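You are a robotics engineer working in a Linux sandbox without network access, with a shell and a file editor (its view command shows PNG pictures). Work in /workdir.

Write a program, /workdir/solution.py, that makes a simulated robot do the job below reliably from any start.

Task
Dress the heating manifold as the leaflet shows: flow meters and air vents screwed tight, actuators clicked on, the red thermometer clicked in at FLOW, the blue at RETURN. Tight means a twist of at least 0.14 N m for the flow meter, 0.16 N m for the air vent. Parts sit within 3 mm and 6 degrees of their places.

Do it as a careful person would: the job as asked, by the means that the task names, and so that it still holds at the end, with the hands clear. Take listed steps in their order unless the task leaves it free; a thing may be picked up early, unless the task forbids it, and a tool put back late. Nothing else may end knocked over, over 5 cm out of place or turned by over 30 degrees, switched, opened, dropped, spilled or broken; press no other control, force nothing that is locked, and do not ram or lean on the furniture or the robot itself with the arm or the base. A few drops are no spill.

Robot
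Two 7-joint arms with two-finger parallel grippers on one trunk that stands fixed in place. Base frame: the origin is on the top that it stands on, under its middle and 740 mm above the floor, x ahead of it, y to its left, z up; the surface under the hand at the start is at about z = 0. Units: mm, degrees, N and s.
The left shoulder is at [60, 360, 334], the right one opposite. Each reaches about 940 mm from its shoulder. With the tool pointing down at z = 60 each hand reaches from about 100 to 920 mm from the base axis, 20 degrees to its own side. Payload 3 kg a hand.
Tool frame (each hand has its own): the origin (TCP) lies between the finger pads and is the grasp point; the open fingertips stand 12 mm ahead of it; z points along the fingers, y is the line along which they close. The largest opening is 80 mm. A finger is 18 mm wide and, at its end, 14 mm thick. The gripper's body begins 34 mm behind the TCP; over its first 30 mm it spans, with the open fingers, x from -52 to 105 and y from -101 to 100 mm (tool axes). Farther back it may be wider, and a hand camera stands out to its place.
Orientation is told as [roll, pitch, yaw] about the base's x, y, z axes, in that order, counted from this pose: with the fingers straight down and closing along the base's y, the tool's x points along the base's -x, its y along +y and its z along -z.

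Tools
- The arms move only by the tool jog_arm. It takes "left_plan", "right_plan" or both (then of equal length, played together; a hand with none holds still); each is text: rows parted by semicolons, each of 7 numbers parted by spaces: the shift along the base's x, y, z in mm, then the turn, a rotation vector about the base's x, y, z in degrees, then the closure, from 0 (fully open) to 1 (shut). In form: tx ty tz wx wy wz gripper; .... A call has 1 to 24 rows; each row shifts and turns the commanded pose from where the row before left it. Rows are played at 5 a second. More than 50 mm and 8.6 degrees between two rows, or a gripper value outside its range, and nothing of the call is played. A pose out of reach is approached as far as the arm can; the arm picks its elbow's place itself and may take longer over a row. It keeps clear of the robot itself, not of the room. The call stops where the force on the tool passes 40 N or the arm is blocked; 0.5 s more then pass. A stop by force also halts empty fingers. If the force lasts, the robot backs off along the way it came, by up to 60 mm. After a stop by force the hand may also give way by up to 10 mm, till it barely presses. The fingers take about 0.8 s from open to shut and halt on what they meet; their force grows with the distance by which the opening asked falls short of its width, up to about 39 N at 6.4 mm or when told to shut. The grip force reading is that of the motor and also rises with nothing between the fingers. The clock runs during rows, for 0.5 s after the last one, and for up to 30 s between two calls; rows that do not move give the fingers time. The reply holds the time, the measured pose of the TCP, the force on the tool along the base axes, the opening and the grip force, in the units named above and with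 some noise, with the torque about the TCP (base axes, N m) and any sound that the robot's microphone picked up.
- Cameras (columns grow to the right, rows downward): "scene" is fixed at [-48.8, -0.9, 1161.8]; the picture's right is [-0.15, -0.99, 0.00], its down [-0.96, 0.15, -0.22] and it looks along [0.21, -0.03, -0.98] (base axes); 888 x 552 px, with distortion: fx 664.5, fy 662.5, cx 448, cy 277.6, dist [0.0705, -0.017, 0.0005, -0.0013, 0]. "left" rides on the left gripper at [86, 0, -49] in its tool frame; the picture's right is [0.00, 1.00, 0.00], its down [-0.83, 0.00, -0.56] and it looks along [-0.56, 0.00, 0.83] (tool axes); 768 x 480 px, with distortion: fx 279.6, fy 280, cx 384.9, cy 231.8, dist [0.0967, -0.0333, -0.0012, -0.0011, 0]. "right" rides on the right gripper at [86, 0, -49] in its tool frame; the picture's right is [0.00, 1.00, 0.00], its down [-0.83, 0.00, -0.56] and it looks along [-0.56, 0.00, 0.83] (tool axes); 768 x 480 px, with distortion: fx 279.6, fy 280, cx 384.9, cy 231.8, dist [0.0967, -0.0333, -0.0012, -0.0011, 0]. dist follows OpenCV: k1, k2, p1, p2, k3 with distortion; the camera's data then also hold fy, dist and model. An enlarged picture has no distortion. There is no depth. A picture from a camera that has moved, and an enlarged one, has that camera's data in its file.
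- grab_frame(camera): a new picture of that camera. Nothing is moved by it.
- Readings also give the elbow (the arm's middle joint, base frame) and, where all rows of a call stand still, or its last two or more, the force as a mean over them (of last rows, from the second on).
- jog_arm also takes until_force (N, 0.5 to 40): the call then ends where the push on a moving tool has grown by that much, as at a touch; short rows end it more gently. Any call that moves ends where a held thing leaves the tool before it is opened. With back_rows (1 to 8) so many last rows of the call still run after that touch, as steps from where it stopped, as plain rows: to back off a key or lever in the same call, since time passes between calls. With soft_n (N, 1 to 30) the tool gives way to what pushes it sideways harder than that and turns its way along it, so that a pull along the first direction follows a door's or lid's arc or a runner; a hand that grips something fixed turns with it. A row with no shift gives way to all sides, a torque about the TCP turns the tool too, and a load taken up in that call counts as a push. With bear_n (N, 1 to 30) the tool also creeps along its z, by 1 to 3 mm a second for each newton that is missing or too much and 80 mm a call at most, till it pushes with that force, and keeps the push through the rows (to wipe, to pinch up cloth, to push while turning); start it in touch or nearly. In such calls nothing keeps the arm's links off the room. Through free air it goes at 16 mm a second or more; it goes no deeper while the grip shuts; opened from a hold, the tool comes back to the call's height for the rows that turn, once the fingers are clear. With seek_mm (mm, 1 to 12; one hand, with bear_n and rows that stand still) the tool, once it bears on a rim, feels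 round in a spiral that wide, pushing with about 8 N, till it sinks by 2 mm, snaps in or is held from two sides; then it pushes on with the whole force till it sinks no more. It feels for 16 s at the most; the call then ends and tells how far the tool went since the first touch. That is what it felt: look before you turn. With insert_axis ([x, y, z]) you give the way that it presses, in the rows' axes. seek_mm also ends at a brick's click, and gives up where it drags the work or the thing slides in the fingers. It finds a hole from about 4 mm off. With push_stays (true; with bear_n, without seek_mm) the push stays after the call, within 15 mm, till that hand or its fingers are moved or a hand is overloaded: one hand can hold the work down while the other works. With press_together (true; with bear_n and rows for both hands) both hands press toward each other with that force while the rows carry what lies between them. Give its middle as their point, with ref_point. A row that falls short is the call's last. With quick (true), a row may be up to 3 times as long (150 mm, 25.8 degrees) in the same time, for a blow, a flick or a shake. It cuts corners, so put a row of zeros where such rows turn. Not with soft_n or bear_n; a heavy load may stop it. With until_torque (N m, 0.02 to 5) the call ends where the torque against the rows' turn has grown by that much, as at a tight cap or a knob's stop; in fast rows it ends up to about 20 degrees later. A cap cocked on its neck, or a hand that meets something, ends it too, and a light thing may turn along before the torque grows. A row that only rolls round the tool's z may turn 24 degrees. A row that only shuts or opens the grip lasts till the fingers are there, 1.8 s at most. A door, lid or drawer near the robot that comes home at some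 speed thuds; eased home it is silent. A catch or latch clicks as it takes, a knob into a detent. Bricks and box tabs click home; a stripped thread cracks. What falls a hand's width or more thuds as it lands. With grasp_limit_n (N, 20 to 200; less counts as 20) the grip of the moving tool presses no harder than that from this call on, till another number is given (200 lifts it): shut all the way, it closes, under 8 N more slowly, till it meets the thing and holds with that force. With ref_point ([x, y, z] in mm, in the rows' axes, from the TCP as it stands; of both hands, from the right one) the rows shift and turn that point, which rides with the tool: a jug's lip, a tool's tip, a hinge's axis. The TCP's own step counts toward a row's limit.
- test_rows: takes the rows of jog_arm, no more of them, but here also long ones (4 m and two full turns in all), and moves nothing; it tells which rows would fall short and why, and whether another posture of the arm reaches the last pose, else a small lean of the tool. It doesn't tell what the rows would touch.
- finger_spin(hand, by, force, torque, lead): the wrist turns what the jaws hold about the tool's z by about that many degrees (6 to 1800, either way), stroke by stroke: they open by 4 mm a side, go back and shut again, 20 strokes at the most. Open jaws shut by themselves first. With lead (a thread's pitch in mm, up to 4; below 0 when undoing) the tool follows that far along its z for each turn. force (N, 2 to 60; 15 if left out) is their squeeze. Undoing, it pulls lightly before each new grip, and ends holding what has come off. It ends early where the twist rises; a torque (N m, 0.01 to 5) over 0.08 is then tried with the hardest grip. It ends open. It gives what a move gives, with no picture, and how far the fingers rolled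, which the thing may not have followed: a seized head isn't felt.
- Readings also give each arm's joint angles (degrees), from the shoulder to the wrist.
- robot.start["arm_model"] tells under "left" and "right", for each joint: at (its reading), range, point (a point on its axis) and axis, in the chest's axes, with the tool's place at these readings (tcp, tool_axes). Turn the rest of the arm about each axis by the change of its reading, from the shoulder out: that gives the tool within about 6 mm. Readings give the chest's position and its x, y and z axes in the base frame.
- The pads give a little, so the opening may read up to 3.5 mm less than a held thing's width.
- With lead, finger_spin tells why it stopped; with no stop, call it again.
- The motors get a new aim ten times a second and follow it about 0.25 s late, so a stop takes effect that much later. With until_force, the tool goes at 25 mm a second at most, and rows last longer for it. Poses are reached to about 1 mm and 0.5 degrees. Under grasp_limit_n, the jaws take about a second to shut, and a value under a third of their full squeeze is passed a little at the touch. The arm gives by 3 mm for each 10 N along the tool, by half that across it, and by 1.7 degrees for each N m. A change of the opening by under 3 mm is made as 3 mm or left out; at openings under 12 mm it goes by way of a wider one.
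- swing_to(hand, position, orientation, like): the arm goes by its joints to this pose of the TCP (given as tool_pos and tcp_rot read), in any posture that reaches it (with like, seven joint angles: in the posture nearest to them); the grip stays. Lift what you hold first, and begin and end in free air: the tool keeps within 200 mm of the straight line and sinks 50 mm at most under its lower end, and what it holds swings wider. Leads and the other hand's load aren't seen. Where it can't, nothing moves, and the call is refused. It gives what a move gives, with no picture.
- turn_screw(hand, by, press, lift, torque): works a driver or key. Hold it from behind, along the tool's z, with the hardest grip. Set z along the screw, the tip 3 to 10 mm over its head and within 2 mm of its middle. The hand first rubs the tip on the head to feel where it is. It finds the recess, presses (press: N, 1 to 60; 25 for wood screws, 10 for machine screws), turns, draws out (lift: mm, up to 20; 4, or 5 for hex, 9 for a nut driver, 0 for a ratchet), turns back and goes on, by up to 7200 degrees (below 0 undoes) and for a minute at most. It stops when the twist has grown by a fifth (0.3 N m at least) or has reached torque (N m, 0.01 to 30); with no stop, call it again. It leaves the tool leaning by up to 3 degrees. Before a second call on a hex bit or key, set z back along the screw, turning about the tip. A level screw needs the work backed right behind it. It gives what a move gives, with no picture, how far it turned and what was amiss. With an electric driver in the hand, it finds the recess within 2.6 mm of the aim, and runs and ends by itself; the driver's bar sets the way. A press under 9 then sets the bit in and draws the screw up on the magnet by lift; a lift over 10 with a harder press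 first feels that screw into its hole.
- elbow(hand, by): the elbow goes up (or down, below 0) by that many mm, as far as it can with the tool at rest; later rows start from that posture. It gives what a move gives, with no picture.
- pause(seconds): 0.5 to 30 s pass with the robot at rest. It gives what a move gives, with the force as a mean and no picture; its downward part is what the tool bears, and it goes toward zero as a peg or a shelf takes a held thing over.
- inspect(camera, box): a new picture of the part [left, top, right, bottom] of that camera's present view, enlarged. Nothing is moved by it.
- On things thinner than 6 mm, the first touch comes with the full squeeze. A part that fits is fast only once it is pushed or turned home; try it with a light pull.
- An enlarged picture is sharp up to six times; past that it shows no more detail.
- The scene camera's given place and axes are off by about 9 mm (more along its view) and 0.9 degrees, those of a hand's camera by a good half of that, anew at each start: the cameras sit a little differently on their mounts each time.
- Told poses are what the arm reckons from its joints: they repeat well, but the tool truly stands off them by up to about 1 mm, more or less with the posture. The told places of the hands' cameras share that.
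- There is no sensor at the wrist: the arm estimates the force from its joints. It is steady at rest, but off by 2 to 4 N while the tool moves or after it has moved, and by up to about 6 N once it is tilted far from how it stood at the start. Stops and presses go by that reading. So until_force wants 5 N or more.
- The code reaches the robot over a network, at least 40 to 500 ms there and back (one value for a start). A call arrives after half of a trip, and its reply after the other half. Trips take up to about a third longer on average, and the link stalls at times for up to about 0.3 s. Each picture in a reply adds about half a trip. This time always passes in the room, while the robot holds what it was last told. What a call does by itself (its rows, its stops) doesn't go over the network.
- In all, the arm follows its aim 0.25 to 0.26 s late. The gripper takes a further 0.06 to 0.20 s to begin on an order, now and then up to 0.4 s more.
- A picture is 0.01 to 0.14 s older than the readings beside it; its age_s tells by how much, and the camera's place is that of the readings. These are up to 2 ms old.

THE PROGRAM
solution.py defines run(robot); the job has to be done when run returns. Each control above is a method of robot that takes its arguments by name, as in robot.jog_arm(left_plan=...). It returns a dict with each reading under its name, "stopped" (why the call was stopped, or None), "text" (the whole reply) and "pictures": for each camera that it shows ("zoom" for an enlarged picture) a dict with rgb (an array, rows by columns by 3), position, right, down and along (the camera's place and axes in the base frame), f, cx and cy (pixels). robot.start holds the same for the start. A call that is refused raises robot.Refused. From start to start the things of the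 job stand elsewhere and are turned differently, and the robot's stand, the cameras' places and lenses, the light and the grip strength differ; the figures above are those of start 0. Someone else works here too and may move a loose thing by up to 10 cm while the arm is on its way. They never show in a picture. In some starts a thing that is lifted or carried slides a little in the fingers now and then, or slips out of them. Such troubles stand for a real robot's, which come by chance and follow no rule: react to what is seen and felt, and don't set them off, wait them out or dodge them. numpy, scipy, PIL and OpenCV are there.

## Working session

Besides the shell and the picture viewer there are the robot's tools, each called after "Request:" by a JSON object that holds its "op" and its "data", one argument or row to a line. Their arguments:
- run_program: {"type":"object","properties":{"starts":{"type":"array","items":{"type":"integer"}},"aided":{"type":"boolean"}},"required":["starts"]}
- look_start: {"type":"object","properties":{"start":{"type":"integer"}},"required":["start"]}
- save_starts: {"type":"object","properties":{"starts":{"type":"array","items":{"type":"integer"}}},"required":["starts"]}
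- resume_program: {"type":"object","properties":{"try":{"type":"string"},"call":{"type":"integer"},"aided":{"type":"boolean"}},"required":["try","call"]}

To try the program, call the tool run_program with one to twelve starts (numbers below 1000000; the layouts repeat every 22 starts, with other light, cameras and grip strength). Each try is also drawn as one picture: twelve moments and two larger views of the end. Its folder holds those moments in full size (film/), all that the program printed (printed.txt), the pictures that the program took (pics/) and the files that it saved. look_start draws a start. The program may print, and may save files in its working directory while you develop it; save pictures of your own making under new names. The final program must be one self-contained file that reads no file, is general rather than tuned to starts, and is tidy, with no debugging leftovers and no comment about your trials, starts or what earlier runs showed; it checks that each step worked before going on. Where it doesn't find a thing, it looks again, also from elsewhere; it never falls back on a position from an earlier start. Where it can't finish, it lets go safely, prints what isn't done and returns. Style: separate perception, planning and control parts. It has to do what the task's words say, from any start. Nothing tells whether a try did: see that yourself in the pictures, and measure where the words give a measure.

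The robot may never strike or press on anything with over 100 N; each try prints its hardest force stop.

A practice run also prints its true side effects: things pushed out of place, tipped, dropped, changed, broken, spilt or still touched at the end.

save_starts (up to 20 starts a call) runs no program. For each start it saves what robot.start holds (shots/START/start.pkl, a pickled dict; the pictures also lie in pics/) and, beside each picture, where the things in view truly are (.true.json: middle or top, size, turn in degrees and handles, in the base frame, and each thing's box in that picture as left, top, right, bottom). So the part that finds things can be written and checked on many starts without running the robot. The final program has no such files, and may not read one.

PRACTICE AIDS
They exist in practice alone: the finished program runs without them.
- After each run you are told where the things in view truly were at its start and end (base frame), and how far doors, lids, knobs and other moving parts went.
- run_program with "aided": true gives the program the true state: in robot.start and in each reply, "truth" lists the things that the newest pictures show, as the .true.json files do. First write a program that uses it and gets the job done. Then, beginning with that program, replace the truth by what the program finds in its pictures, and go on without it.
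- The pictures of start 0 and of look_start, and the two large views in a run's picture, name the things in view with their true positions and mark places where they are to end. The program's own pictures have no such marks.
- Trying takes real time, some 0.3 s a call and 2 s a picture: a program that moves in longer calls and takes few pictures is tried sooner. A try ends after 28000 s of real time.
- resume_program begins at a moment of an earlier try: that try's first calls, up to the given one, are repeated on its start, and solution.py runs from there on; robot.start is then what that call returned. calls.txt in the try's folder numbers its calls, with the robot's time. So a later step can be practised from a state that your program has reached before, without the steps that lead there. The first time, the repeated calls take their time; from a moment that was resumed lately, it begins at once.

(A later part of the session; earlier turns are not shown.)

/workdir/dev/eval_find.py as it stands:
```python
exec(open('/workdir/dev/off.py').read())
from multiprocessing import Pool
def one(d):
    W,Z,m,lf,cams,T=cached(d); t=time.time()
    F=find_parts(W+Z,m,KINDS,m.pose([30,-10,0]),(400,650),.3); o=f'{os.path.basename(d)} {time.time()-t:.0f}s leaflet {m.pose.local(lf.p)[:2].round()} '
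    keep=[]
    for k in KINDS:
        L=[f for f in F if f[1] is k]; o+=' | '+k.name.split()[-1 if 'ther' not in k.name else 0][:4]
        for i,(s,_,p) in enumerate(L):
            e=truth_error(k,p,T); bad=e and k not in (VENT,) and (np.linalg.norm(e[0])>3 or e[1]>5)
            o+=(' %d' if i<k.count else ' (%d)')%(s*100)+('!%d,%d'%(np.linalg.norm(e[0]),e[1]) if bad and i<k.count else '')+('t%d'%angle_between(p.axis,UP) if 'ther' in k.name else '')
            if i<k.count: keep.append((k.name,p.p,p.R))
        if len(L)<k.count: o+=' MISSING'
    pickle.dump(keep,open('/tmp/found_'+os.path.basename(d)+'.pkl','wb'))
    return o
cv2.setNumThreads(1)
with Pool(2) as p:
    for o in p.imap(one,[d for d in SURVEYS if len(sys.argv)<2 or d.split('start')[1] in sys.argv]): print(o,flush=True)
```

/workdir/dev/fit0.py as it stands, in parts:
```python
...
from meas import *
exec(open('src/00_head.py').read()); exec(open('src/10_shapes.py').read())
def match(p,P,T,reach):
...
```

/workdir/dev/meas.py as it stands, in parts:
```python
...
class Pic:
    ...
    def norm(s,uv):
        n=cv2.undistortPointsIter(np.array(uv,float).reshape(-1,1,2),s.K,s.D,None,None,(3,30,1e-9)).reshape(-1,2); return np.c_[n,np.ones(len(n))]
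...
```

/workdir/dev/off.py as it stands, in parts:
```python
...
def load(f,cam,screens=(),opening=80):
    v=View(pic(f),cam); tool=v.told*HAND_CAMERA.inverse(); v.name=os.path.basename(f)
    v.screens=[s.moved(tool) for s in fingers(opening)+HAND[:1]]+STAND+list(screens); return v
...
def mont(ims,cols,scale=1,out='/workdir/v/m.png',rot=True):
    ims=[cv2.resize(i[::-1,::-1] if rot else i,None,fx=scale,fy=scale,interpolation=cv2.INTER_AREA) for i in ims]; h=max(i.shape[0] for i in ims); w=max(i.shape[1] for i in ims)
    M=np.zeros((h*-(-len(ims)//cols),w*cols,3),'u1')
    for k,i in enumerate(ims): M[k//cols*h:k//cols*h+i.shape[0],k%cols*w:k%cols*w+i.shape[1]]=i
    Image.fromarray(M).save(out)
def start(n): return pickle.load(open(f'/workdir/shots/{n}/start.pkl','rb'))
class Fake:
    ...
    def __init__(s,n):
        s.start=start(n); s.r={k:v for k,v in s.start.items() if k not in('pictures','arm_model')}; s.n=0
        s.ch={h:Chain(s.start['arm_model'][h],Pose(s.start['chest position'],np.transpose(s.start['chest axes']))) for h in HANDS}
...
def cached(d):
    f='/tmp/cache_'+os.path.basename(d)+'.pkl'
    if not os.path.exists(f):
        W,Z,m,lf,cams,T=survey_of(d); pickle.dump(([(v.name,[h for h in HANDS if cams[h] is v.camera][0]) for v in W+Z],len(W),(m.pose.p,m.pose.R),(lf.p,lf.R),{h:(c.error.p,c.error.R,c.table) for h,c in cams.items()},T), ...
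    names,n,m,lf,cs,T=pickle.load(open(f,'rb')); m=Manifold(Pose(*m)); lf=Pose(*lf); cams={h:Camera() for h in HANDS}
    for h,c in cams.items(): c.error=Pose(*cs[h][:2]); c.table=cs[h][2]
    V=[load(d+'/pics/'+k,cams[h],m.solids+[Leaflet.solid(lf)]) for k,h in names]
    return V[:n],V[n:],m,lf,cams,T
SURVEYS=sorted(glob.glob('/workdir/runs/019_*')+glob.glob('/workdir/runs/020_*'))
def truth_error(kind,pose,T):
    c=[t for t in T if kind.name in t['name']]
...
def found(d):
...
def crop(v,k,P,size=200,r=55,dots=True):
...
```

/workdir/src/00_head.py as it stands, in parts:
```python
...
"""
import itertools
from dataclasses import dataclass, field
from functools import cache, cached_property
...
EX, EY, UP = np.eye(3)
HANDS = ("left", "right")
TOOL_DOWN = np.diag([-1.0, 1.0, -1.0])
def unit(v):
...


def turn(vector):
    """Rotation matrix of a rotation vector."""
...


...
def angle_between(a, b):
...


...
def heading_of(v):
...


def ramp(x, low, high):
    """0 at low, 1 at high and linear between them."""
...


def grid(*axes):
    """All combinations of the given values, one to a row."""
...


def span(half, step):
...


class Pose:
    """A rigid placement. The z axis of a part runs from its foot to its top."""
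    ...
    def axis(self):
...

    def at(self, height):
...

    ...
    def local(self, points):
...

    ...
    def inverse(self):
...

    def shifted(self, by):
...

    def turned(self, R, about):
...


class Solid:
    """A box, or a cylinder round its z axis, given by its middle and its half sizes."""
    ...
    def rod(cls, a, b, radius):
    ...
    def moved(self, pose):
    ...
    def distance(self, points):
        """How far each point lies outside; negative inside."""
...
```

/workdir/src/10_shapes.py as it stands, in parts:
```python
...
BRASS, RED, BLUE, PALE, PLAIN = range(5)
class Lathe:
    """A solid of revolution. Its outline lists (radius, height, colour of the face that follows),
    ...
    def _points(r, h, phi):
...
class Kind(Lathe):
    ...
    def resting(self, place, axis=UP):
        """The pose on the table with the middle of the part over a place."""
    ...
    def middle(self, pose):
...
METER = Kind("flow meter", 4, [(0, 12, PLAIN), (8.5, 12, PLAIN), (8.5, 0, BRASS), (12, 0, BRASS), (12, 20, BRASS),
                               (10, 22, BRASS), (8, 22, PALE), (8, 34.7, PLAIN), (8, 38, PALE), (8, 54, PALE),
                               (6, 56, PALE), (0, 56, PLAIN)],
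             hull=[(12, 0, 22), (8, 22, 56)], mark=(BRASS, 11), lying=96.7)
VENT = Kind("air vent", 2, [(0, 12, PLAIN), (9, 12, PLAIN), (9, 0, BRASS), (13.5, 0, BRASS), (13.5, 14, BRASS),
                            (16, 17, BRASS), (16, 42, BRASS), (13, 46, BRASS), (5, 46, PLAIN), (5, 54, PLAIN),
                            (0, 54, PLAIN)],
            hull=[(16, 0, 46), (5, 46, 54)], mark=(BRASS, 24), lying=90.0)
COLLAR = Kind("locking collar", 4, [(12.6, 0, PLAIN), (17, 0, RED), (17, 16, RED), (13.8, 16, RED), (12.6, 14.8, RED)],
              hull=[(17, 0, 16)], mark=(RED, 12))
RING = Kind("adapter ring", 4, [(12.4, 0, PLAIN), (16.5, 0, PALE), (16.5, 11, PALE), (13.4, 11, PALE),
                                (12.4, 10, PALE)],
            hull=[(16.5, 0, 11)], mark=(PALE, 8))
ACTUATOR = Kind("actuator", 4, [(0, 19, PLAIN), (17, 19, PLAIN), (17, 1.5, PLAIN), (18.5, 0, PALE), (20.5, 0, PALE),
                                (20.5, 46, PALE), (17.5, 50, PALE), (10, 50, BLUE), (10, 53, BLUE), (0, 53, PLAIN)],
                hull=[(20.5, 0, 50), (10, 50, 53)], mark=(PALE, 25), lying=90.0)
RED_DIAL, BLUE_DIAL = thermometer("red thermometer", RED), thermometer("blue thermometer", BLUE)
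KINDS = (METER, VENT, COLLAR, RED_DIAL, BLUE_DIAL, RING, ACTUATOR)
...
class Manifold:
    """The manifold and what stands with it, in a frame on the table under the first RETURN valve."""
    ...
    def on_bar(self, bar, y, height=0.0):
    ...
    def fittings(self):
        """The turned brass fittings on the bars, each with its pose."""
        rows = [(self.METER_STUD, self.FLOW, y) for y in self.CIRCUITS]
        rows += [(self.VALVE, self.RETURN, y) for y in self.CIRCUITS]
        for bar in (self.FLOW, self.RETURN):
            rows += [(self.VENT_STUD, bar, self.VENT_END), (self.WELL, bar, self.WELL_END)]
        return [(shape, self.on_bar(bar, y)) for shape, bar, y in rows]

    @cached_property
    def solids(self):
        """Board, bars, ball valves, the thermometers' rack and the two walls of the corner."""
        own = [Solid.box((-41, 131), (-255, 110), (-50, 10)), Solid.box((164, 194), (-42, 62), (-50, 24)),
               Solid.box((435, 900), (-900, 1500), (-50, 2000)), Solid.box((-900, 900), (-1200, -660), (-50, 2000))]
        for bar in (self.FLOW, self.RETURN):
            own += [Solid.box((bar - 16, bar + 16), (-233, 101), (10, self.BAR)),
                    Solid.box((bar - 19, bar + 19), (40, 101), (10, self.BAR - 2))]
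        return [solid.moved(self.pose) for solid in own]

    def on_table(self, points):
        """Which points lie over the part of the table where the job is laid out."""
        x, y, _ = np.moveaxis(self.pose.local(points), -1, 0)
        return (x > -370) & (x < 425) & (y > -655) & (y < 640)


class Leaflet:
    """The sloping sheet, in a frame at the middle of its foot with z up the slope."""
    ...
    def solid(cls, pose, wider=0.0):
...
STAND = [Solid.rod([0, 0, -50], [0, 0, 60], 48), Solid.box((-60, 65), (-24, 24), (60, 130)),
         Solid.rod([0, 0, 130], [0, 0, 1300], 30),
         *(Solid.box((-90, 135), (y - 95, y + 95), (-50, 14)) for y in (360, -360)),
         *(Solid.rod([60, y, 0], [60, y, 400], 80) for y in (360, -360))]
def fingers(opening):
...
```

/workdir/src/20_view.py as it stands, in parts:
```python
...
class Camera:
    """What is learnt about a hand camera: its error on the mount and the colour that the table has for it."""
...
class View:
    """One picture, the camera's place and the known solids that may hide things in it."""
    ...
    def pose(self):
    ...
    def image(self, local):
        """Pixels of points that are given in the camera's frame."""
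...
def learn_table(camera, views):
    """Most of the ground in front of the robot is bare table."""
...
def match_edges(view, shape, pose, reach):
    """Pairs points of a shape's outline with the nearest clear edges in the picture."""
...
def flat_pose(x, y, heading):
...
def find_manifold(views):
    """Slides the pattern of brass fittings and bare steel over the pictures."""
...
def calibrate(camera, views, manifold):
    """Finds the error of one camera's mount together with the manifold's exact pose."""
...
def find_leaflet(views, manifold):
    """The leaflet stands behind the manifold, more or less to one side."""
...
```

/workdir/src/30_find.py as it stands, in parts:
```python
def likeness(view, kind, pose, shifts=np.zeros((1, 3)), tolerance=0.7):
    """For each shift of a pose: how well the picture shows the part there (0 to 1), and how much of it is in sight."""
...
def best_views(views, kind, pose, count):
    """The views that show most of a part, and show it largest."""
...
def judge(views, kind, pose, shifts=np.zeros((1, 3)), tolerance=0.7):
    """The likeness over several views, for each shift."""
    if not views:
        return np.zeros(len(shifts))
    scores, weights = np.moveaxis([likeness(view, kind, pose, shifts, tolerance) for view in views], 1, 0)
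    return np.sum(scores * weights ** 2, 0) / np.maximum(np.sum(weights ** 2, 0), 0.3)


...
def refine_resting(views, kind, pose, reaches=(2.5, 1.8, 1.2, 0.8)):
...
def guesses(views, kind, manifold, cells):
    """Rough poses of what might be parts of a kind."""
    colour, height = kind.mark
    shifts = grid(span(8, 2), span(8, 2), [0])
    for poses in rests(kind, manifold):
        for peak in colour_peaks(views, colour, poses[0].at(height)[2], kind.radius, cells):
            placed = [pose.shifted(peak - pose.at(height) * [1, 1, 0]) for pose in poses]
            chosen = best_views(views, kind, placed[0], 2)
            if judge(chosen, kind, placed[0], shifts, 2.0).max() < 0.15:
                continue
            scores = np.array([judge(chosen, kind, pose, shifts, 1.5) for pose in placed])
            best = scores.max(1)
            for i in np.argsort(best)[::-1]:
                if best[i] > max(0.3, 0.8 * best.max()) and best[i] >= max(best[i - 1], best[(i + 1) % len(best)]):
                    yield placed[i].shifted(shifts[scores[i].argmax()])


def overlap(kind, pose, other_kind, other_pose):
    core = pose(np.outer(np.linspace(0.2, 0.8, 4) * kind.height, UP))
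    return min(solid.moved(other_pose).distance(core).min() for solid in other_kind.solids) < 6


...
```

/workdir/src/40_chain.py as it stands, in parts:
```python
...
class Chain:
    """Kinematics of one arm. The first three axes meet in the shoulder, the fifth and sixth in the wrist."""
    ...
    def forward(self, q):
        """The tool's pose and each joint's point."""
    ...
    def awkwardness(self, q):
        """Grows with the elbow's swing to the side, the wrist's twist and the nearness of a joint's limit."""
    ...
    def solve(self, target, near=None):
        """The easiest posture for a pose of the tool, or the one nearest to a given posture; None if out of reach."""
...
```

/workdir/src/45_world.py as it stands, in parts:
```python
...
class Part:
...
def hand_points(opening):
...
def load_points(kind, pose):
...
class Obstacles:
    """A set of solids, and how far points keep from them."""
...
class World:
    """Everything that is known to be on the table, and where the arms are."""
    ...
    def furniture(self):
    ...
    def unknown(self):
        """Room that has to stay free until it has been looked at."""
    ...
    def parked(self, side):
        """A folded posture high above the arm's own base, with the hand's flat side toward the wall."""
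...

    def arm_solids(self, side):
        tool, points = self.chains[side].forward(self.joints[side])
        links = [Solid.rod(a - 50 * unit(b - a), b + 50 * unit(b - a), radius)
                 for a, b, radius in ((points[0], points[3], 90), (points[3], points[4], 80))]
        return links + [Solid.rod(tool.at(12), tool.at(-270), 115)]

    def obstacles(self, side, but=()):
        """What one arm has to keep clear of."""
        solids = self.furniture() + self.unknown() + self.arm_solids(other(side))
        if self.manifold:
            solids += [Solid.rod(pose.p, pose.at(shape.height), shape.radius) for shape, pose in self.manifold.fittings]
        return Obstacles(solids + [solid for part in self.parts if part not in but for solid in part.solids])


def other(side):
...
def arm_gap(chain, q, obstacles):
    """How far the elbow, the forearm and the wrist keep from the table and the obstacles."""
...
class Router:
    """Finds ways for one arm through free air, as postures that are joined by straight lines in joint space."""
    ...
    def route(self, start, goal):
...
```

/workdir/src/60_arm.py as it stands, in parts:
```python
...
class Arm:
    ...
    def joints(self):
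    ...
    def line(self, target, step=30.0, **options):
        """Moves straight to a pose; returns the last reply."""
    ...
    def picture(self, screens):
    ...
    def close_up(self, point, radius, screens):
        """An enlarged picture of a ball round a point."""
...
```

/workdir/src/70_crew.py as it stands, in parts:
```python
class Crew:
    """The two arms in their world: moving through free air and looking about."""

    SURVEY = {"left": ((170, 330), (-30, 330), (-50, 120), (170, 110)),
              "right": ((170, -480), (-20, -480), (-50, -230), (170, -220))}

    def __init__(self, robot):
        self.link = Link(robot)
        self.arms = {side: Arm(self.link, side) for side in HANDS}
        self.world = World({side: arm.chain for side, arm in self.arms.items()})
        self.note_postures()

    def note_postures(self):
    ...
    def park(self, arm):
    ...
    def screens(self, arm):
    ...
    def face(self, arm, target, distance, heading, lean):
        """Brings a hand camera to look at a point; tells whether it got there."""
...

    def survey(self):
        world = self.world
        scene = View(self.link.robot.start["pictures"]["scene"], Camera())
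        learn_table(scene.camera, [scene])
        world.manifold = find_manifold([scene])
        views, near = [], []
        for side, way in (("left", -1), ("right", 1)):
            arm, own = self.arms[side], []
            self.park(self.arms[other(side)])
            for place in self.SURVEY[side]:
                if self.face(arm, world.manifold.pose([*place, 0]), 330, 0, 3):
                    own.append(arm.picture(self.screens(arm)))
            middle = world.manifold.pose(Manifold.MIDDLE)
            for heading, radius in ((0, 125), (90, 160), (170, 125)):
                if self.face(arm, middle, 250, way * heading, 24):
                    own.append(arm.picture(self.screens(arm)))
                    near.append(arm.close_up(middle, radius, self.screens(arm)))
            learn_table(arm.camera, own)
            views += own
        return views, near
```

```bash
cd /workdir && cat > dev/shape_fit.py <<'E'
exec(open('/workdir/dev/off.py').read())
def shape_step(k,inst,reach):
    n=len(k.rh); A=np.eye(2*n)*3.; b=np.zeros(2*n); cnt=np.zeros(n)
    for views,P in inst:
        for v in views:
            m=match_edges(v,k,P,reach)
            if not m or not len(m[0]): continue
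            q,nrm,fnd,pix=m; rh=np.c_[np.hypot(q[:,0],q[:,1]),q[:,2]]; phi=np.arctan2(q[:,1],q[:,0])
            t=np.clip(np.einsum('ijk,jk->ij',rh[:,None]-k.rh,k.step)/np.maximum(k.length**2,1e-9),0,1)
            j=np.linalg.norm(k.rh+t[...,None]*k.step-rh[:,None],axis=2).argmin(1); t=t[np.arange(len(j)),j]
            f=lambda rh: np.sum((v.image(v.pose.local(P(Lathe._points(rh[:,0],rh[:,1],phi))))-fnd)*nrm,1)/pix*2.5
            r=f(rh); dr=(f(rh+[.01,0])-r)/.01; dh=(f(rh+[0,.01])-r)/.01; J=np.zeros((len(r),2*n)); I=np.arange(len(r))
            for jj,w in ((j,1-t),((j+1)%n,t)):
                J[I,2*jj]+=w*dr; J[I,2*jj+1]+=w*dh; np.add.at(cnt,jj,w)
            w=1/(1+r**2)/10; A+=(J.T*w)@J; b+=(J.T*w)@r
    return -np.linalg.solve(A,b).reshape(n,2),cnt
if __name__=='__main__':
  data=[(cached(d),found(d)) for d in SURVEYS]
  for k in KINDS:
    if k is BLUE_DIAL: continue
    inst=[]
    for (W,Z,m,lf,cams,T),F in data:
        for kk,P in F:
            if kk is k or (k is RED_DIAL and kk is BLUE_DIAL):
                B=best_views(W+Z,kk,P,4)
                if len(B)<3: continue
                if k is RED_DIAL and angle_between(P.axis,UP)<10: P=m.pose*Pose([179.2,-27.65 if kk is RED_DIAL else 48.35,6])
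                P=refine_resting(B,kk,P,(1.5,1,.8))
                if judge(B,kk,P)[0]>.5: inst.append([B,P])
    o=[(r,h,c) for (r,h),c in zip(k.rh,k.colours)]; L=k
    for it,reach in enumerate((1.5,1.2,1,1,.8,.8)):
        d,cnt=shape_step(L,inst,reach); rh=L.rh+d*(L.rh[:,:1]>0)
        L=Lathe([(r,max(h,0),c) for (r,h),c in zip(rh,k.colours)])
        if it%2:
            for e in inst: e[1]=refine_resting(e[0],L,e[1],(reach,))
    print(k.name,len(inst),' '.join(f'({a[0]:g},{a[1]:g})->({b[0]:.1f},{b[1]:.1f})n{c/len(inst):.0f}' for a,b,c in zip(k.rh,L.rh,cnt) if a[0]>0),flush=True)
E
OMP_NUM_THREADS=1 timeout 570 python3 dev/shape_fit.py
```

```text
flow meter 39 (8.5,12)->(8.8,12.6)n1 (8.5,0)->(7.6,0.3)n46 (12,0)->(11.8,0.3)n148 (12,20)->(11.7,19.9)n139 (10,22)->(9.8,21.7)n72 (8,22)->(7.8,21.7)n57 (8,34.7)->(8.0,34.8)n93 (8,38)->(7.9,37.6)n104 (8,54)->(7.9,54.1)n109 (6,56)->(6.1,56.0)n52
air vent 20 (9,12)->(9.0,12.0)n0 (9,0)->(9.4,0.0)n22 (13.5,0)->(13.5,0.3)n162 (13.5,14)->(13.7,13.6)n74 (16,17)->(15.5,16.1)n201 (16,42)->(15.6,41.7)n272 (13,46)->(13.0,46.3)n221 (5,46)->(4.4,46.5)n58 (5,54)->(4.8,53.5)n100
locking collar 36 (12.6,0)->(12.9,1.1)n72 (17,0)->(16.9,0.7)n152 (17,16)->(17.0,15.4)n263 (13.8,16)->(13.2,15.9)n170 (12.6,14.8)->(12.5,14.8)n171
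red thermometer 18 (4,0)->(3.4,0.0)n2 (4,18)->(4.1,18.0)n1 (20,18)->(19.5,17.7)n147 (20,30.5)->(19.8,30.2)n276 (18.5,32)->(18.6,32.3)n252 (16.5,32)->(16.8,32.0)n232
adapter ring 38 (12.4,0)->(12.5,1.0)n90 (16.5,0)->(16.2,0.1)n142 (16.5,11)->(16.5,10.8)n284 (13.4,11)->(12.5,9.9)n206 (12.4,10)->(12.4,9.8)n204
actuator 34 (17,19)->(16.8,19.1)n3 (17,1.5)->(16.9,1.9)n41 (18.5,0)->(18.7,0.1)n88 (20.5,0)->(20.5,0.2)n283 (20.5,46)->(20.5,45.6)n226 (17.5,50)->(18.0,49.6)n193 (10,50)->(10.3,49.8)n48 (10,53)->(10.5,52.8)n99
```

```bash
cd /workdir && OMP_NUM_THREADS=1 python3 - <<'E'
exec(open('/workdir/dev/off.py').read())
im=np.full((1400,900,3),255,'u1'); col={'flow':(0,150,0),'air':(200,150,0),'locking':(255,0,0),'adapter':(100,100,100),'valve':(0,0,255)}
ms={}
for n in range(22):
    s=start(n); v=View(s['pictures']['scene'],Camera()); learn_table(v.camera,[v]); m=find_manifold([v]); ms[n]=m.pose.p
    seen=set()
    for f in glob.glob(f'/workdir/shots/{n}/pics/*.true.json'):
        j=json.load(open(f)); L=j if isinstance(j,list) else j.get('things',j)
        for t in L:
            if 'centre' in t and t['name'].split()[0] in col:
                c=t['centre']; cv2.circle(im,(int(c[0]+100),int(700-c[1])),7 if t['tilt'] else 5,col[t['name'].split()[0]],2 if t['tilt'] else -1)
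for x in range(0,800,100): cv2.line(im,(x+100,0),(x+100,1400),(220,220,220)); cv2.putText(im,str(x),(x+100,15),0,.5,(0,0,0))
for y in range(-600,700,100): cv2.line(im,(0,700-y),(900,700-y),(220,220,220)); cv2.putText(im,str(y),(0,700-y),0,.5,(0,0,0))
for y in (360,-360): cv2.circle(im,(160,700-y),80,(0,0,0))
cv2.circle(im,(100,700),48,(0,0,0))
print({n:tuple(p[:2].round().astype(int).tolist()) for n,p in ms.items()})
Image.fromarray(im).resize((600,933)).save('v/m.png')
E
```

```text
{0: (285, -11), 1: (249, -68), 2: (267, -62), 3: (264, 169), 4: (288, -68), 5: (282, 22), 6: (270, -56), 7: (273, -50), 8: (252, 34), 9: (285, -77), 10: (297, 133), 11: (270, 148), 12: (300, -89), 13: (297, -59), 14: (273, -65), 15: (267, 40), 16: (297, 16), 17: (306, -56), 18: (306, 37), 19: (288, 28), 20: (270, -104), 21: (261, -50)}
```

View /workdir/v/m.png

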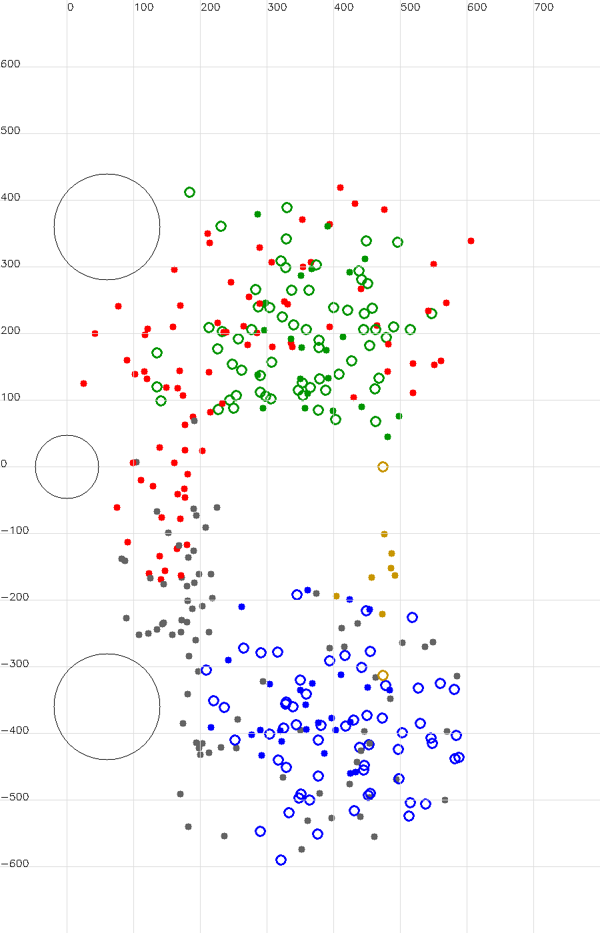

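```bash
cd /workdir && python3 - <<'E'
import re
def sub(f,a,b,n=1):
    s=open(f).read(); assert a in s,(f,a); open(f,'w').write(s.replace(a,b,n))
sub('src/10_shapes.py','(16, 17, BRASS), (16, 42, BRASS)','(16, 16.3, BRASS), (16, 42, BRASS)')
sub('src/10_shapes.py','(17.5, 50, PALE), (10, 50, BLUE), (10, 53, BLUE)','(18, 50, PALE), (10.3, 50, BLUE), (10.3, 53, BLUE)')
sub('src/30_find.py','''    shifts = grid(span(8, 2), span(8, 2), [0])
''','''    shifts = grid(*[span(max(8, 0.7 * kind.radius), 2)] * 2, [0])
''')
s=open('src/30_find.py').read()
s=s[:s.index('def overlap')]+'''def sunk_in(kind, pose, solids):
    """Whether a part would stand inside one of the solids."""
    core = pose(np.outer(np.linspace(0.4, 0.8, 3) * kind.height, UP))
    return any(solid.distance(core).min() < 4 for solid in solids)


def find_parts(views, manifold, kinds, middle, reach, taken):
    """Lists (score, kind, pose) for the loose parts near a place and outside the taken room, the surest first."""
    xs, ys = (middle[i] + span(reach[i], 3) for i in range(2))
    cells = grid(xs, ys, [0]).reshape(len(xs), len(ys), 3)
    found = []
    for kind in kinds:
        for pose in guesses(views, kind, manifold, cells):
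            if manifold.on_table(pose.p) and not sunk_in(kind, pose, taken):
                chosen = best_views(views, kind, pose, 4)
                pose = refine_resting(chosen, kind, pose)
                found.append((float(judge(chosen, kind, pose)[0]), kind, pose))
    kept, taken = [], list(taken)
    for score, kind, pose in sorted(found, key=lambda entry: -entry[0]):
        if score > LIKELY and not sunk_in(kind, pose, taken):
            kept.append((score, kind, pose))
            taken += [solid.moved(pose) for solid in kind.solids]
    return kept


'''
s='LIKELY = 0.45\n\n\n'+s
open('src/30_find.py','w').write(s)
sub('dev/eval_find.py',"(400,650),.3)","(400,650),STAND+m.solids+[Leaflet.solid(lf)])")
sub('dev/eval_find.py',"or e[1]>5)","or (e[1]>5 and k is not ACTUATOR))")
E
tail -c 200 src/20_view.py; OMP_NUM_THREADS=1 timeout 570 python3 dev/eval_find.py
```

```text
eturn rough.turned(turn(numbers[2] * UP), rough.p).shifted([*numbers[:2], 0])

    return place(fit(lambda numbers: [(view, Leaflet, place(numbers)) for view in views], (10, 10, 3), (12, 8, 5, 3)))


019_start20 38s leaflet [233. -44.]  | mete 78 78 76 70 | vent 74 70 | coll 95 95 92 89 | red MISSING | blue 81t49 | ring 83 76 73 66 | actu 73!6,145 71 67 65 (48) (47) (46)
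019_start3 37s leaflet [245. -57.]  | mete 79 79 77 73 | vent 74 72 | coll 95 95 95 95 | red MISSING | blue 79t0 | ring 85 76 76 75 | actu 75 74 73 73 (57) (52) (46) (45)
020_start1 37s leaflet [245. -45.]  | mete 79 77 76!0,47 73 | vent 85 82 | coll 93 92 92 91 | red MISSING | blue 71t0 | ring 83 80 71 68 | actu 80 75 74 71 (56) (51)
020_start10 35s leaflet [237. -75.]  | mete 76 76 76 73 | vent 79 72 | coll 95 94 93 92 | red MISSING | blue MISSING | ring 80 77 70 65 | actu 81!360,89 76 76 71 (65) (57)
020_start13 33s leaflet [235. -89.]  | mete 80 80 76 76 | vent 82 69 | coll 94 94 94 93 | red MISSING | blue 84t46 | ring 84 78 77 72 | actu 80 74 73 72 (67) (56) (52)
020_start14 38s leaflet [ 244. -113.]  | mete 75 75 71 65 | vent 87 82 | coll 92 91 91 91 | red MISSING | blue MISSING | ring 78 74 73 71 | actu 75 73 73 73 (57) (56)
020_start16 34s leaflet [238. -93.]  | mete 82!0,48 77!0,48 73 64 | vent 87 83 | coll 96 94 93 93 | red MISSING | blue MISSING | ring 80 79 75 74 | actu 80 76 71 70 (57) (53) (50)
020_start5 37s leaflet [241. -90.]  | mete 79 74 72 72 | vent 80 72 | coll 95 92 91 87 | red 83t46 | blue MISSING | ring 87 81 73 69 | actu 74 72 68!725,63 67 (63) (57)
020_start8 35s leaflet [249. -88.]  | mete 78!1,48 72 71 71 | vent 85 69 | coll 94 94 93 93 | red MISSING | blue 66t0 | ring 87 85 73 70 | actu 76 73 72 72 (52) (51)
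020_start9 38s leaflet [236. -75.]  | mete 73 69 65 65 | vent 87 77 | coll 92 92 91 91 | red MISSING | blue 70t0 (54)t44 | ring 87 81 76 73 | actu 78 76 75 73 (62) (59)
```

```bash
cd /workdir && python3 - <<'E'
s=open('src/30_find.py').read()
s=s.replace("core = pose(np.outer(np.linspace(0.4, 0.8, 3) * kind.height, UP))","core = pose(np.outer([kind.mark[1], 0.75 * kind.height], UP))")
open('src/30_find.py','w').write(s)
E
OMP_NUM_THREADS=1 python3 - <<'E'
exec(open('/workdir/dev/off.py').read())
ims=[]
for d in SURVEYS:
  if d.split('start')[1] in ('10','5','13','9'):
    W,Z,m,lf,cams,T=cached(d)
    F=find_parts(W+Z,m,[ACTUATOR],m.pose([30,-10,0]),(400,650),STAND+m.solids+[Leaflet.solid(lf)])
    for s,k,P in F:
        if np.linalg.norm(truth_error(k,P,T)[0])>10:
            B=best_views(W+Z,k,P,4); print(d[-8:],round(s,2),k.middle(P),round(angle_between(P.axis,UP)),len(B),[np.round(np.ravel(likeness(v,k,P)),2) for v in B])
            ims+=[crop(v,k,P,180,70) for v in (B+B)[:2]]
mont(ims,8)
E
```

```text
_start10 0.81 [ -86.43 -301.17   20.43] 90 1 [array([0.81, 0.56])]
_start10 0.57 [-97.89 311.45  20.55] 90 1 [array([0.57, 0.92])]
_start13 0.67 [ -95.15 -305.55   20.45] 90 1 [array([0.67, 0.78])]
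_start13 0.56 [-41.91 304.97  20.5 ] 90 1 [array([0.56, 0.8 ])]
_start13 0.52 [ -84.21 -598.68   20.63] 90 1 [array([0.93, 0.41])]
0_start5 0.68 [-77.82 292.64  20.46] 90 2 [array([0.72, 0.64]), array([0.01, 0.14])]
0_start5 0.57 [ -92.68 -307.71   20.49] 90 1 [array([0.57, 0.92])]
0_start9 0.62 [ -86.97 -301.83   20.51] 90 1 [array([0.62, 0.91])]
0_start9 0.59 [-36.73 301.46  20.42] 90 1 [array([0.59, 0.69])]
```

View /workdir/v/m.png

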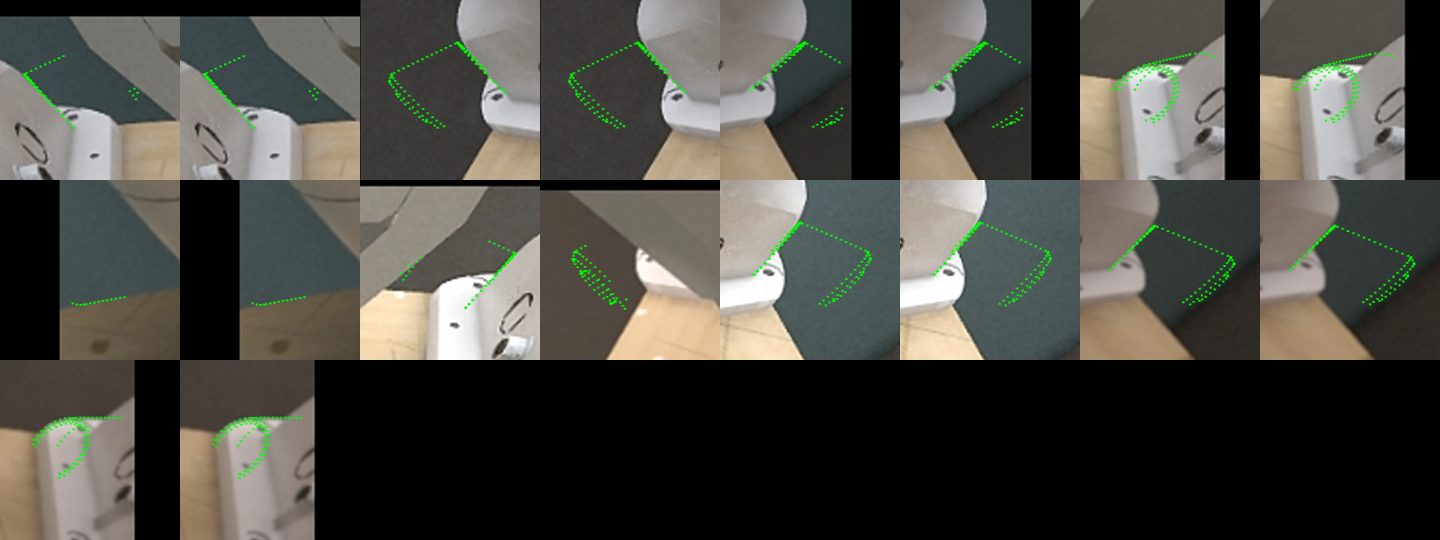

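```bash
cd /workdir && python3 - <<'E'
def sub(f,a,b,n=1):
    s=open(f).read(); assert a in s,(f,a); open(f,'w').write(s.replace(a,b,n))
sub('src/10_shapes.py','''        """Which points lie over the part of the table where the job is laid out."""
        x, y, _ = np.moveaxis(self.pose.local(points), -1, 0)
        return (x > -370) & (x < 425) & (y > -655) & (y < 640)
''','''        """Which points lie over the table between the robot's stand and the walls."""
        x, y, _ = np.moveaxis(self.pose.local(points), -1, 0)
        return (points[..., 0] > -20) & (x < 425) & (y > -655) & (y < 640)
''')
sub('src/30_find.py',"np.maximum(np.sum(weights ** 2, 0), 0.3)","np.maximum(np.sum(weights ** 2, 0), 0.3 * len(views))")
sub('src/45_world.py','''    def obstacles(self, side, but=()):
        """What one arm has to keep clear of."""
        solids = self.furniture() + self.unknown() + self.arm_solids(other(side))
        if self.manifold:
            solids += [Solid.rod(pose.p, pose.at(shape.height), shape.radius) for shape, pose in self.manifold.fittings]
        return Obstacles(solids + [solid for part in self.parts if part not in but for solid in part.solids])
''','''    def things(self, but=()):
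        """The solids of all that stands on the table."""
        fittings = self.manifold.fittings if self.manifold else []
        return (self.furniture() + [Solid.rod(pose.p, pose.at(shape.height), shape.radius) for shape, pose in fittings]
                + [solid for part in self.parts if part not in but for solid in part.solids])

    def obstacles(self, side, but=()):
        """What one arm has to keep clear of."""
        return Obstacles(self.things(but) + self.unknown() + self.arm_solids(other(side)))

    def loose(self, kind):
        return [part for part in self.parts if part.kind is kind and not part.seated]
''')
sub('src/45_world.py','''    def arm_solids(self, side):
        tool, points = self.chains[side].forward(self.joints[side])
''','''    def arm_solids(self, side, parked=False):
        tool, points = self.chains[side].forward(self.parked(side) if parked else self.joints[side])
''')
E
cat > src/50_plan.py <<'E'
@dataclass(frozen=True)
class Grip:
    """How the fingers hold a part: the width between them, the height on its axis where they meet it,
    how far they lean from the axis (the camera goes toward the top) and how near their tips it sits."""

    width: float
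    height: float
    tilt: float = 0.0
    ahead: float = 0.0
    endwise: bool = False

    @property
    def held(self):
        """The part's pose in the tool's frame."""
        R = turn(90 * EX if self.endwise else self.tilt * EY) @ TOOL_DOWN
        return Pose(self.height * UP - self.ahead * R[:, 2], R).inverse()


def grips(width, height, tilts, ahead=0.0):
    return [Grip(width, height, tilt, ahead) for tilt in tilts]


SLANTS = (0, 15, -15, 30, -30, 45)
ACROSS = (90, -90, 70, -70, 110, -110)
# Grips with which a part can be fitted, stood on its foot, and moved as it lies; the best come first.
FITTING = {METER: grips(16, 44, [0]), VENT: grips(32, 37, [0]), COLLAR: grips(34, 20, [0]), RING: grips(33, 14, [0]),
           ACTUATOR: grips(41, 38, [0]), RED_DIAL: grips(40, 30, SLANTS), BLUE_DIAL: grips(40, 30, SLANTS)}
STANDING = {METER: grips(16, 44, SLANTS) + grips(16, 42, [70, 62], 7.5),
            VENT: grips(32, 35, SLANTS) + grips(32, 33, [63, 55, 70], 2),
            ACTUATOR: grips(41, 36, SLANTS) + grips(41, 35, [63, 55, 70]),
            COLLAR: grips(34, 12, SLANTS, 6), RING: grips(33, 9.5, SLANTS, 8), RED_DIAL: [], BLUE_DIAL: []}
SHIFTING = {METER: grips(16, 34, ACROSS, 7.5) + [Grip(56, 28, ahead=7, endwise=True)],
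            VENT: grips(32, 28, ACROSS, 2) + [Grip(54, 27, ahead=2, endwise=True)],
            ACTUATOR: grips(41, 26, ACROSS) + [Grip(53, 26.5, endwise=True)],
            COLLAR: [], RING: [], RED_DIAL: grips(40, 25, [30, 48, 65], 4), BLUE_DIAL: grips(40, 25, [30, 48, 65], 4)}


@dataclass(eq=False)
class Seat:
    """Where a part ends, and the shape and pose of what it goes over or into there."""

    name: str
    kind: Kind
    pose: Pose
    guide: Lathe
    base: Pose
    part: Part = None

    @property
    def mouth(self):
        """How far above its place the part meets the guide."""
        return self.base.at(self.guide.height)[2] - self.pose.p[2]

    @property
    def drop(self):
        """How far above its place the part is let go: a flow meter is longer than the fingers."""
        return 5.0 if self.kind is COLLAR else 0.0


def leaflet_steps(manifold):
    """All seats, in the leaflet's order."""
    bars = {"FLOW": manifold.FLOW, "RETURN": manifold.RETURN}

    def row(kind, guide, bar):
        bases = [manifold.on_bar(bars[bar], y) for y in manifold.CIRCUITS]
        return [Seat(f"{kind.name} {i}", kind, base, guide, base) for i, base in enumerate(bases, 1)]

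    def end(kind, guide, bar, y, height):
        return Seat(f"{kind.name} at {bar}", kind, manifold.on_bar(bars[bar], y, height), guide,
                    manifold.on_bar(bars[bar], y))

    return [*row(METER, manifold.METER_STUD, "FLOW"),
            *(end(VENT, manifold.VENT_STUD, bar, manifold.VENT_END, 0.0) for bar in bars),
            *row(COLLAR, METER, "FLOW"),
            *(end(kind, manifold.WELL, bar, manifold.WELL_END, 1.6) for kind, bar in zip((RED_DIAL, BLUE_DIAL), bars)),
            *row(RING, manifold.VALVE, "RETURN"), *row(ACTUATOR, RING, "RETURN")]


@dataclass
class Stop:
    """A pose of the tool that is reached straight down from a posture above it, with the jaws at an opening."""

    tool: Pose
    rise: float
    joints: np.ndarray
    opening: float
    cost: float

    @property
    def hover(self):
        return self.tool.shifted(self.rise * UP)


@dataclass
class Move:
    """One part is taken up and brought to a goal: its seat, or a better place on the table."""

    side: str
    part: Part
    grip: Grip
    pick: Stop
    goal: Pose
    put: Stop
    seat: Seat = None


class Reach:
    """The stops that one arm has for handling one part, with the other arm parked."""

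    HEADINGS = np.arange(0, 360, 15.0)

    def __init__(self, world, side, part):
        self.side, self.chain, self.kind = side, world.chains[side], part.kind
        self.obstacles = Obstacles(world.things([part]) + world.arm_solids(other(side), parked=True))

    def _room(self, tool, opening, rise):
        """The gap that the hand keeps beside things on its way down; None if it touches something."""
        points = tool(hand_points(opening))
        if points[:, 2].min() < 1.2 or self.obstacles.gap(points) < 1.2:
            return None
        room = min(self.obstacles.gap(points + up * UP) for up in (10, rise / 2, rise))
        return room if room > 3 else None

    def stop(self, tool, width, rise):
        if tool.axis[2] > -0.25:
            return None
        for play in (14, 8):
            room = self._room(tool, width + play, rise)
            if room is not None and (room > 6 or play == 8):
                break
        else:
            return None
        low = self.chain.solve(tool)
        high = None if low is None else self.chain.solve(tool.shifted(rise * UP), low)
        if high is None or np.abs(high - low).max() > 35:
            return None
        gap = min(arm_gap(self.chain, q, self.obstacles) for q in (low, high))
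        awkward = max(self.chain.awkwardness(q) for q in (low, high))
        if gap < 8 or awkward > 1.6:
            return None
        cost = awkward + ramp(room, 12, 3) + ramp(gap, 30, 8) / 2 + (play < 14) / 3 + abs(low[6]) / 600
        return Stop(tool, rise, high, width + play, cost)

    def _best(self, tools, width, rise):
        stops = (self.stop(tool, width, rise) for tool in tools)
        return min(filter(None, stops), key=lambda stop: stop.cost, default=None)

    def pick(self, grip, pose):
        if abs(pose.axis[2]) < 0.95:
            side = unit(np.cross(pose.axis, UP))
            pose = Pose(pose.p, np.column_stack([np.cross(side, pose.axis), side, pose.axis]))
        tools = [pose * Pose(np.zeros(3), turn(spin * UP)) * grip.held.inverse() for spin in self.HEADINGS]
        level = [tool for tool in tools if abs(tool.R[2, 1]) < 0.3]
        return self._best(level, grip.width, 65.0)

    def put(self, held, width, pose, rise, headings=HEADINGS):
        middle = self.kind.middle(pose)
        return self._best([pose.turned(turn(heading * UP), middle) * held.inverse() for heading in headings], width, rise)

    def over_seat(self, held, width, seat):
        return self.put(held, width, seat.pose.shifted(seat.drop * UP), seat.mouth - seat.drop + 48)

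    def free_spots(self, near):
        """Places on the table with room round them, those near a point and in easy reach first."""
        spots = grid(np.arange(180, 620, 40), np.arange(-560, 561, 40), [0])
        room = np.min([solid.distance(spots + 12 * UP) for solid in self.obstacles.solids], 0)
        reach = np.linalg.norm((spots - self.chain.shoulder)[:, :2], axis=1)
        cost = np.linalg.norm(spots - near, axis=1) / 400 + np.abs(reach - 440) / 150 + 2 * ramp(room, 130, 55)
        order = np.argsort(cost)
        return spots[order][room[order] > 55]


class Planner:
    """Chooses the next move toward filling a seat: fit a part, else stand one up, else shift one into the open."""

    def __init__(self, world, seat):
        self.world, self.seat = world, seat

    @cache
    def reach(self, side, part):
        return Reach(self.world, side, part)

    @cache
    def _seating(self, side, part, grip):
        return self.reach(side, part).over_seat(grip.held, grip.width, self.seat)

    def _fits(self, part, pose):
        """Ways to fit a part from a pose; only those with the best grip that has any."""
        for grip in FITTING[part.kind]:
            picks = {side: self.reach(side, part).pick(grip, pose) for side in HANDS}
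            moves = [Move(side, part, grip, pick, self.seat.pose, put, self.seat) for side, pick in picks.items()
                     if pick and (put := self._seating(side, part, grip))]
            if moves:
                return moves
        return []

    def _picks(self, table, part, pose):
        """Ways to take a part up with the grips of a table, the easiest first."""
        picks = [(pick.cost + rank / 10, side, grip, pick) for rank, grip in enumerate(table[part.kind])
                 for side in HANDS if (pick := self.reach(side, part).pick(grip, pose))]
        return [entry[1:] for entry in sorted(picks, key=lambda entry: entry[0])]

    def _stands(self, part):
        for side, grip, pick in self._picks(STANDING, part, part.pose)[:4]:
            reach, moves = self.reach(side, part), []
            for spot in reach.free_spots(part.pose.p)[:40]:
                goal = part.kind.resting(spot)
                put = reach.put(grip.held, grip.width, goal, 65.0)
                if put and put.cost < 1.6 and self._fits(part, goal):
                    moves.append(Move(side, part, grip, pick, goal, put))
                    if put.cost < 0.7 or len(moves) == 5:
                        break
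            if moves:
                return moves
        return []

    def _shifts(self, part):
        for side, grip, pick in self._picks(SHIFTING, part, part.pose)[:4]:
            reach = self.reach(side, part)
            lying = pick.tool * grip.held
            for spot, heading in itertools.product(reach.free_spots(part.pose.p)[:12], span(150, 50)):
                goal = lying.turned(turn(heading * UP), part.middle).shifted((spot - part.middle) * [1, 1, 0])
                put = reach.put(grip.held, grip.width, goal, 65.0, [0])
                if put and put.cost < 1 and (self._fits(part, goal) or self._picks(STANDING, part, goal)):
                    return [Move(side, part, grip, pick, goal, put)]
        return []

    def next_move(self, parts):
        for ways in (lambda part: self._fits(part, part.pose), self._stands, self._shifts):
            moves = [move for part in parts for move in ways(part)]
            if moves:
                return min(moves, key=lambda move: move.pick.cost + move.put.cost)
        return None


E
cat > dev/eval_plan.py <<'E'
exec(open('/workdir/dev/off.py').read())
from multiprocessing import Pool
def world_of(f):
    D=pickle.load(open(f,'rb')); s=start(D['start']%22)
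    w=World({h:Chain(s['arm_model'][h],Pose(s['chest position'],np.transpose(s['chest axes']))) for h in HANDS})
    w.manifold=Manifold(Pose(*D['manifold'])); w.leaflet=Pose(*D['leaflet']); w.surveyed=True; w.joints={h:w.parked(h) for h in HANDS}
    w.parts=[Part([k for k in KINDS if k.name==n][0],Pose(p,R)) for n,p,R in D['parts']]
    return w
def one(f):
    w=world_of(f); o=os.path.basename(f)[:-4]+': '; t0=time.time(); worst=0
    for seat in leaflet_steps(w.manifold):
        for _ in range(4):
            t=time.time(); mv=Planner(w,seat).next_move(w.loose(seat.kind)); worst=max(worst,time.time()-t)
            if mv is None: o+=f' **NO {seat.name} '+str([(p.middle.round().tolist(),round(heading_of(p.pose.axis)),round(angle_between(p.pose.axis,UP))) for p in w.loose(seat.kind)]); break
            c=max(mv.pick.cost,mv.put.cost); sd=mv.side
            w.joints[other(sd)]=w.parked(other(sd))
            r1=Router(w,sd,hand_points(mv.pick.opening)).route(w.joints[sd],mv.pick.joints)
            r2=Router(w,sd,np.vstack([hand_points(mv.grip.width),load_points(seat.kind,mv.grip.held)]),[mv.part]).route(mv.pick.joints,mv.put.joints); w.joints[sd]=mv.put.joints
            tag=seat.kind.name.split()[-1][0] if 'ther' not in seat.name else 'T'
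            o+=' '+sd[0].upper()+tag+('' if mv.seat else '^' if mv.goal.axis[2]>.99 else '~')+(f'{mv.grip.tilt:g}' if mv.grip.tilt else '')+('e' if mv.grip.endwise else '')+(f'({mv.pick.cost:.1f},{mv.put.cost:.1f})' if c>1.5 else '')+('!R1' if r1 is None else '')+('!R2' if r2 is None else '')
            mv.part.pose=mv.goal
            if mv.seat: mv.part.seated=True; break
    return o+f'  [{time.time()-t0:.0f}s max {worst:.0f}s]'
if __name__=='__main__':
    fs=sorted(glob.glob('/workdir/dev/worlds/*.pkl'),key=lambda f:int(os.path.basename(f)[:-4]))
    with Pool(2) as p:
        for o in p.imap(one,[f for f in fs if len(sys.argv)<2 or os.path.basename(f)[:-4] in sys.argv]): print(o,flush=True)
E
python3 - <<'E'
s=open('/workdir/src/70_crew.py').read()
s=s[:s.index('    def survey(self):')]+'''    def _look_about(self, arm):
        """Wide pictures of this arm's half of the table, and enlarged ones of the manifold."""
        world, wide, close = self.world, [], []
        self.park(self.arms[other(arm.side)])
        for x, y, lean in self.SURVEY[arm.side]:
            if self.face(arm, world.manifold.pose([x, y, 0]), 330, 0, lean):
                wide.append(arm.picture(self.screens(arm)))
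        middle, way = world.manifold.pose(Manifold.MIDDLE), 1 if arm.side == "right" else -1
        for heading, radius in ((0, 125), (90, 160), (170, 125)):
            if self.face(arm, middle, 250, way * heading, 24):
                wide.append(arm.picture(self.screens(arm)))
                close.append(arm.close_up(middle, radius, self.screens(arm)))
        learn_table(arm.camera, wide)
        return wide, close

    def survey(self):
        """Finds the manifold, the leaflet and the parts, and calibrates both hand cameras on the manifold."""
        world = self.world
        scene = View(self.link.robot.start["pictures"]["scene"], Camera())
        learn_table(scene.camera, [scene])
        world.manifold = find_manifold([scene])
        views = {side: self._look_about(arm) for side, arm in self.arms.items()}
        wide = [view for side in HANDS for view in views[side][0]]
        rough = find_manifold(wide)
        for side, arm in self.arms.items():
            arm.manifold = calibrate(arm.camera, sum(views[side], []), rough)
        left, right = (arm.manifold.pose for arm in self.arms.values())
        world.manifold = Manifold(flat_pose(*(left.p + right.p)[:2] / 2, heading_of(left.R[:, 0] + right.R[:, 0])))
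        world.leaflet = find_leaflet(wide, world.manifold)
        everything = [view.behind(world.furniture()) for side in HANDS for view in sum(views[side], [])]
        found = find_parts(everything, world.manifold, KINDS, [340, world.manifold.pose.p[1]], (360, 650), world.things())
        for kind in KINDS:
            world.parts += [Part(kind, pose) for _, sort, pose in found if sort is kind][:kind.count]
        world.surveyed = True


'''
s=s.replace('''    SURVEY = {"left": ((170, 330), (-30, 330), (-50, 120), (170, 110)),
              "right": ((170, -480), (-20, -480), (-50, -230), (170, -220))}''','''    SURVEY = {"left": ((235, 330, 18), (-30, 330, 3), (-50, 120, 3), (170, 110, 3)),
              "right": ((235, -480, 18), (-20, -480, 3), (-50, -230, 3), (200, -240, 12))}''')
open('/workdir/src/70_crew.py','w').write(s)
s=open('/workdir/src/20_view.py').read()
s=s.replace('''    @cached_property
    def depth(self):''','''    def behind(self, solids):
        """The same picture, with more things that may hide parts of it."""
        view = copy.copy(self)
        view.screens = self.screens + list(solids)
        vars(view).pop("depth", None)
        return view

    @cached_property
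    def depth(self):''')
open('/workdir/src/20_view.py','w').write(s)
s=open('/workdir/src/00_head.py').read()
s=s.replace('import itertools\n','import copy\nimport itertools\n'); open('/workdir/src/00_head.py','w').write(s)
E
cat > dev/t_survey.py <<'E'
import pickle,time
def run(robot):
    c=Crew(robot); c.survey(); w=c.world
    print(len(w.parts),[k.name for k in KINDS if len(w.loose(k))<k.count],round(time.process_time()))
    pickle.dump(dict(manifold=(w.manifold.pose.p,w.manifold.pose.R),leaflet=(w.leaflet.p,w.leaflet.R),parts=[(p.kind.name,p.pose.p,p.pose.R) for p in w.parts],
       cams={h:(a.camera.error.p,a.camera.error.R,a.camera.table,a.manifold.pose.p,a.manifold.pose.R) for h,a in c.arms.items()}),open('world.pkl','wb'))
E
mkdir -p dev/worlds; dev/mk.sh dev/t_survey.py
```

```text
(no output)
```

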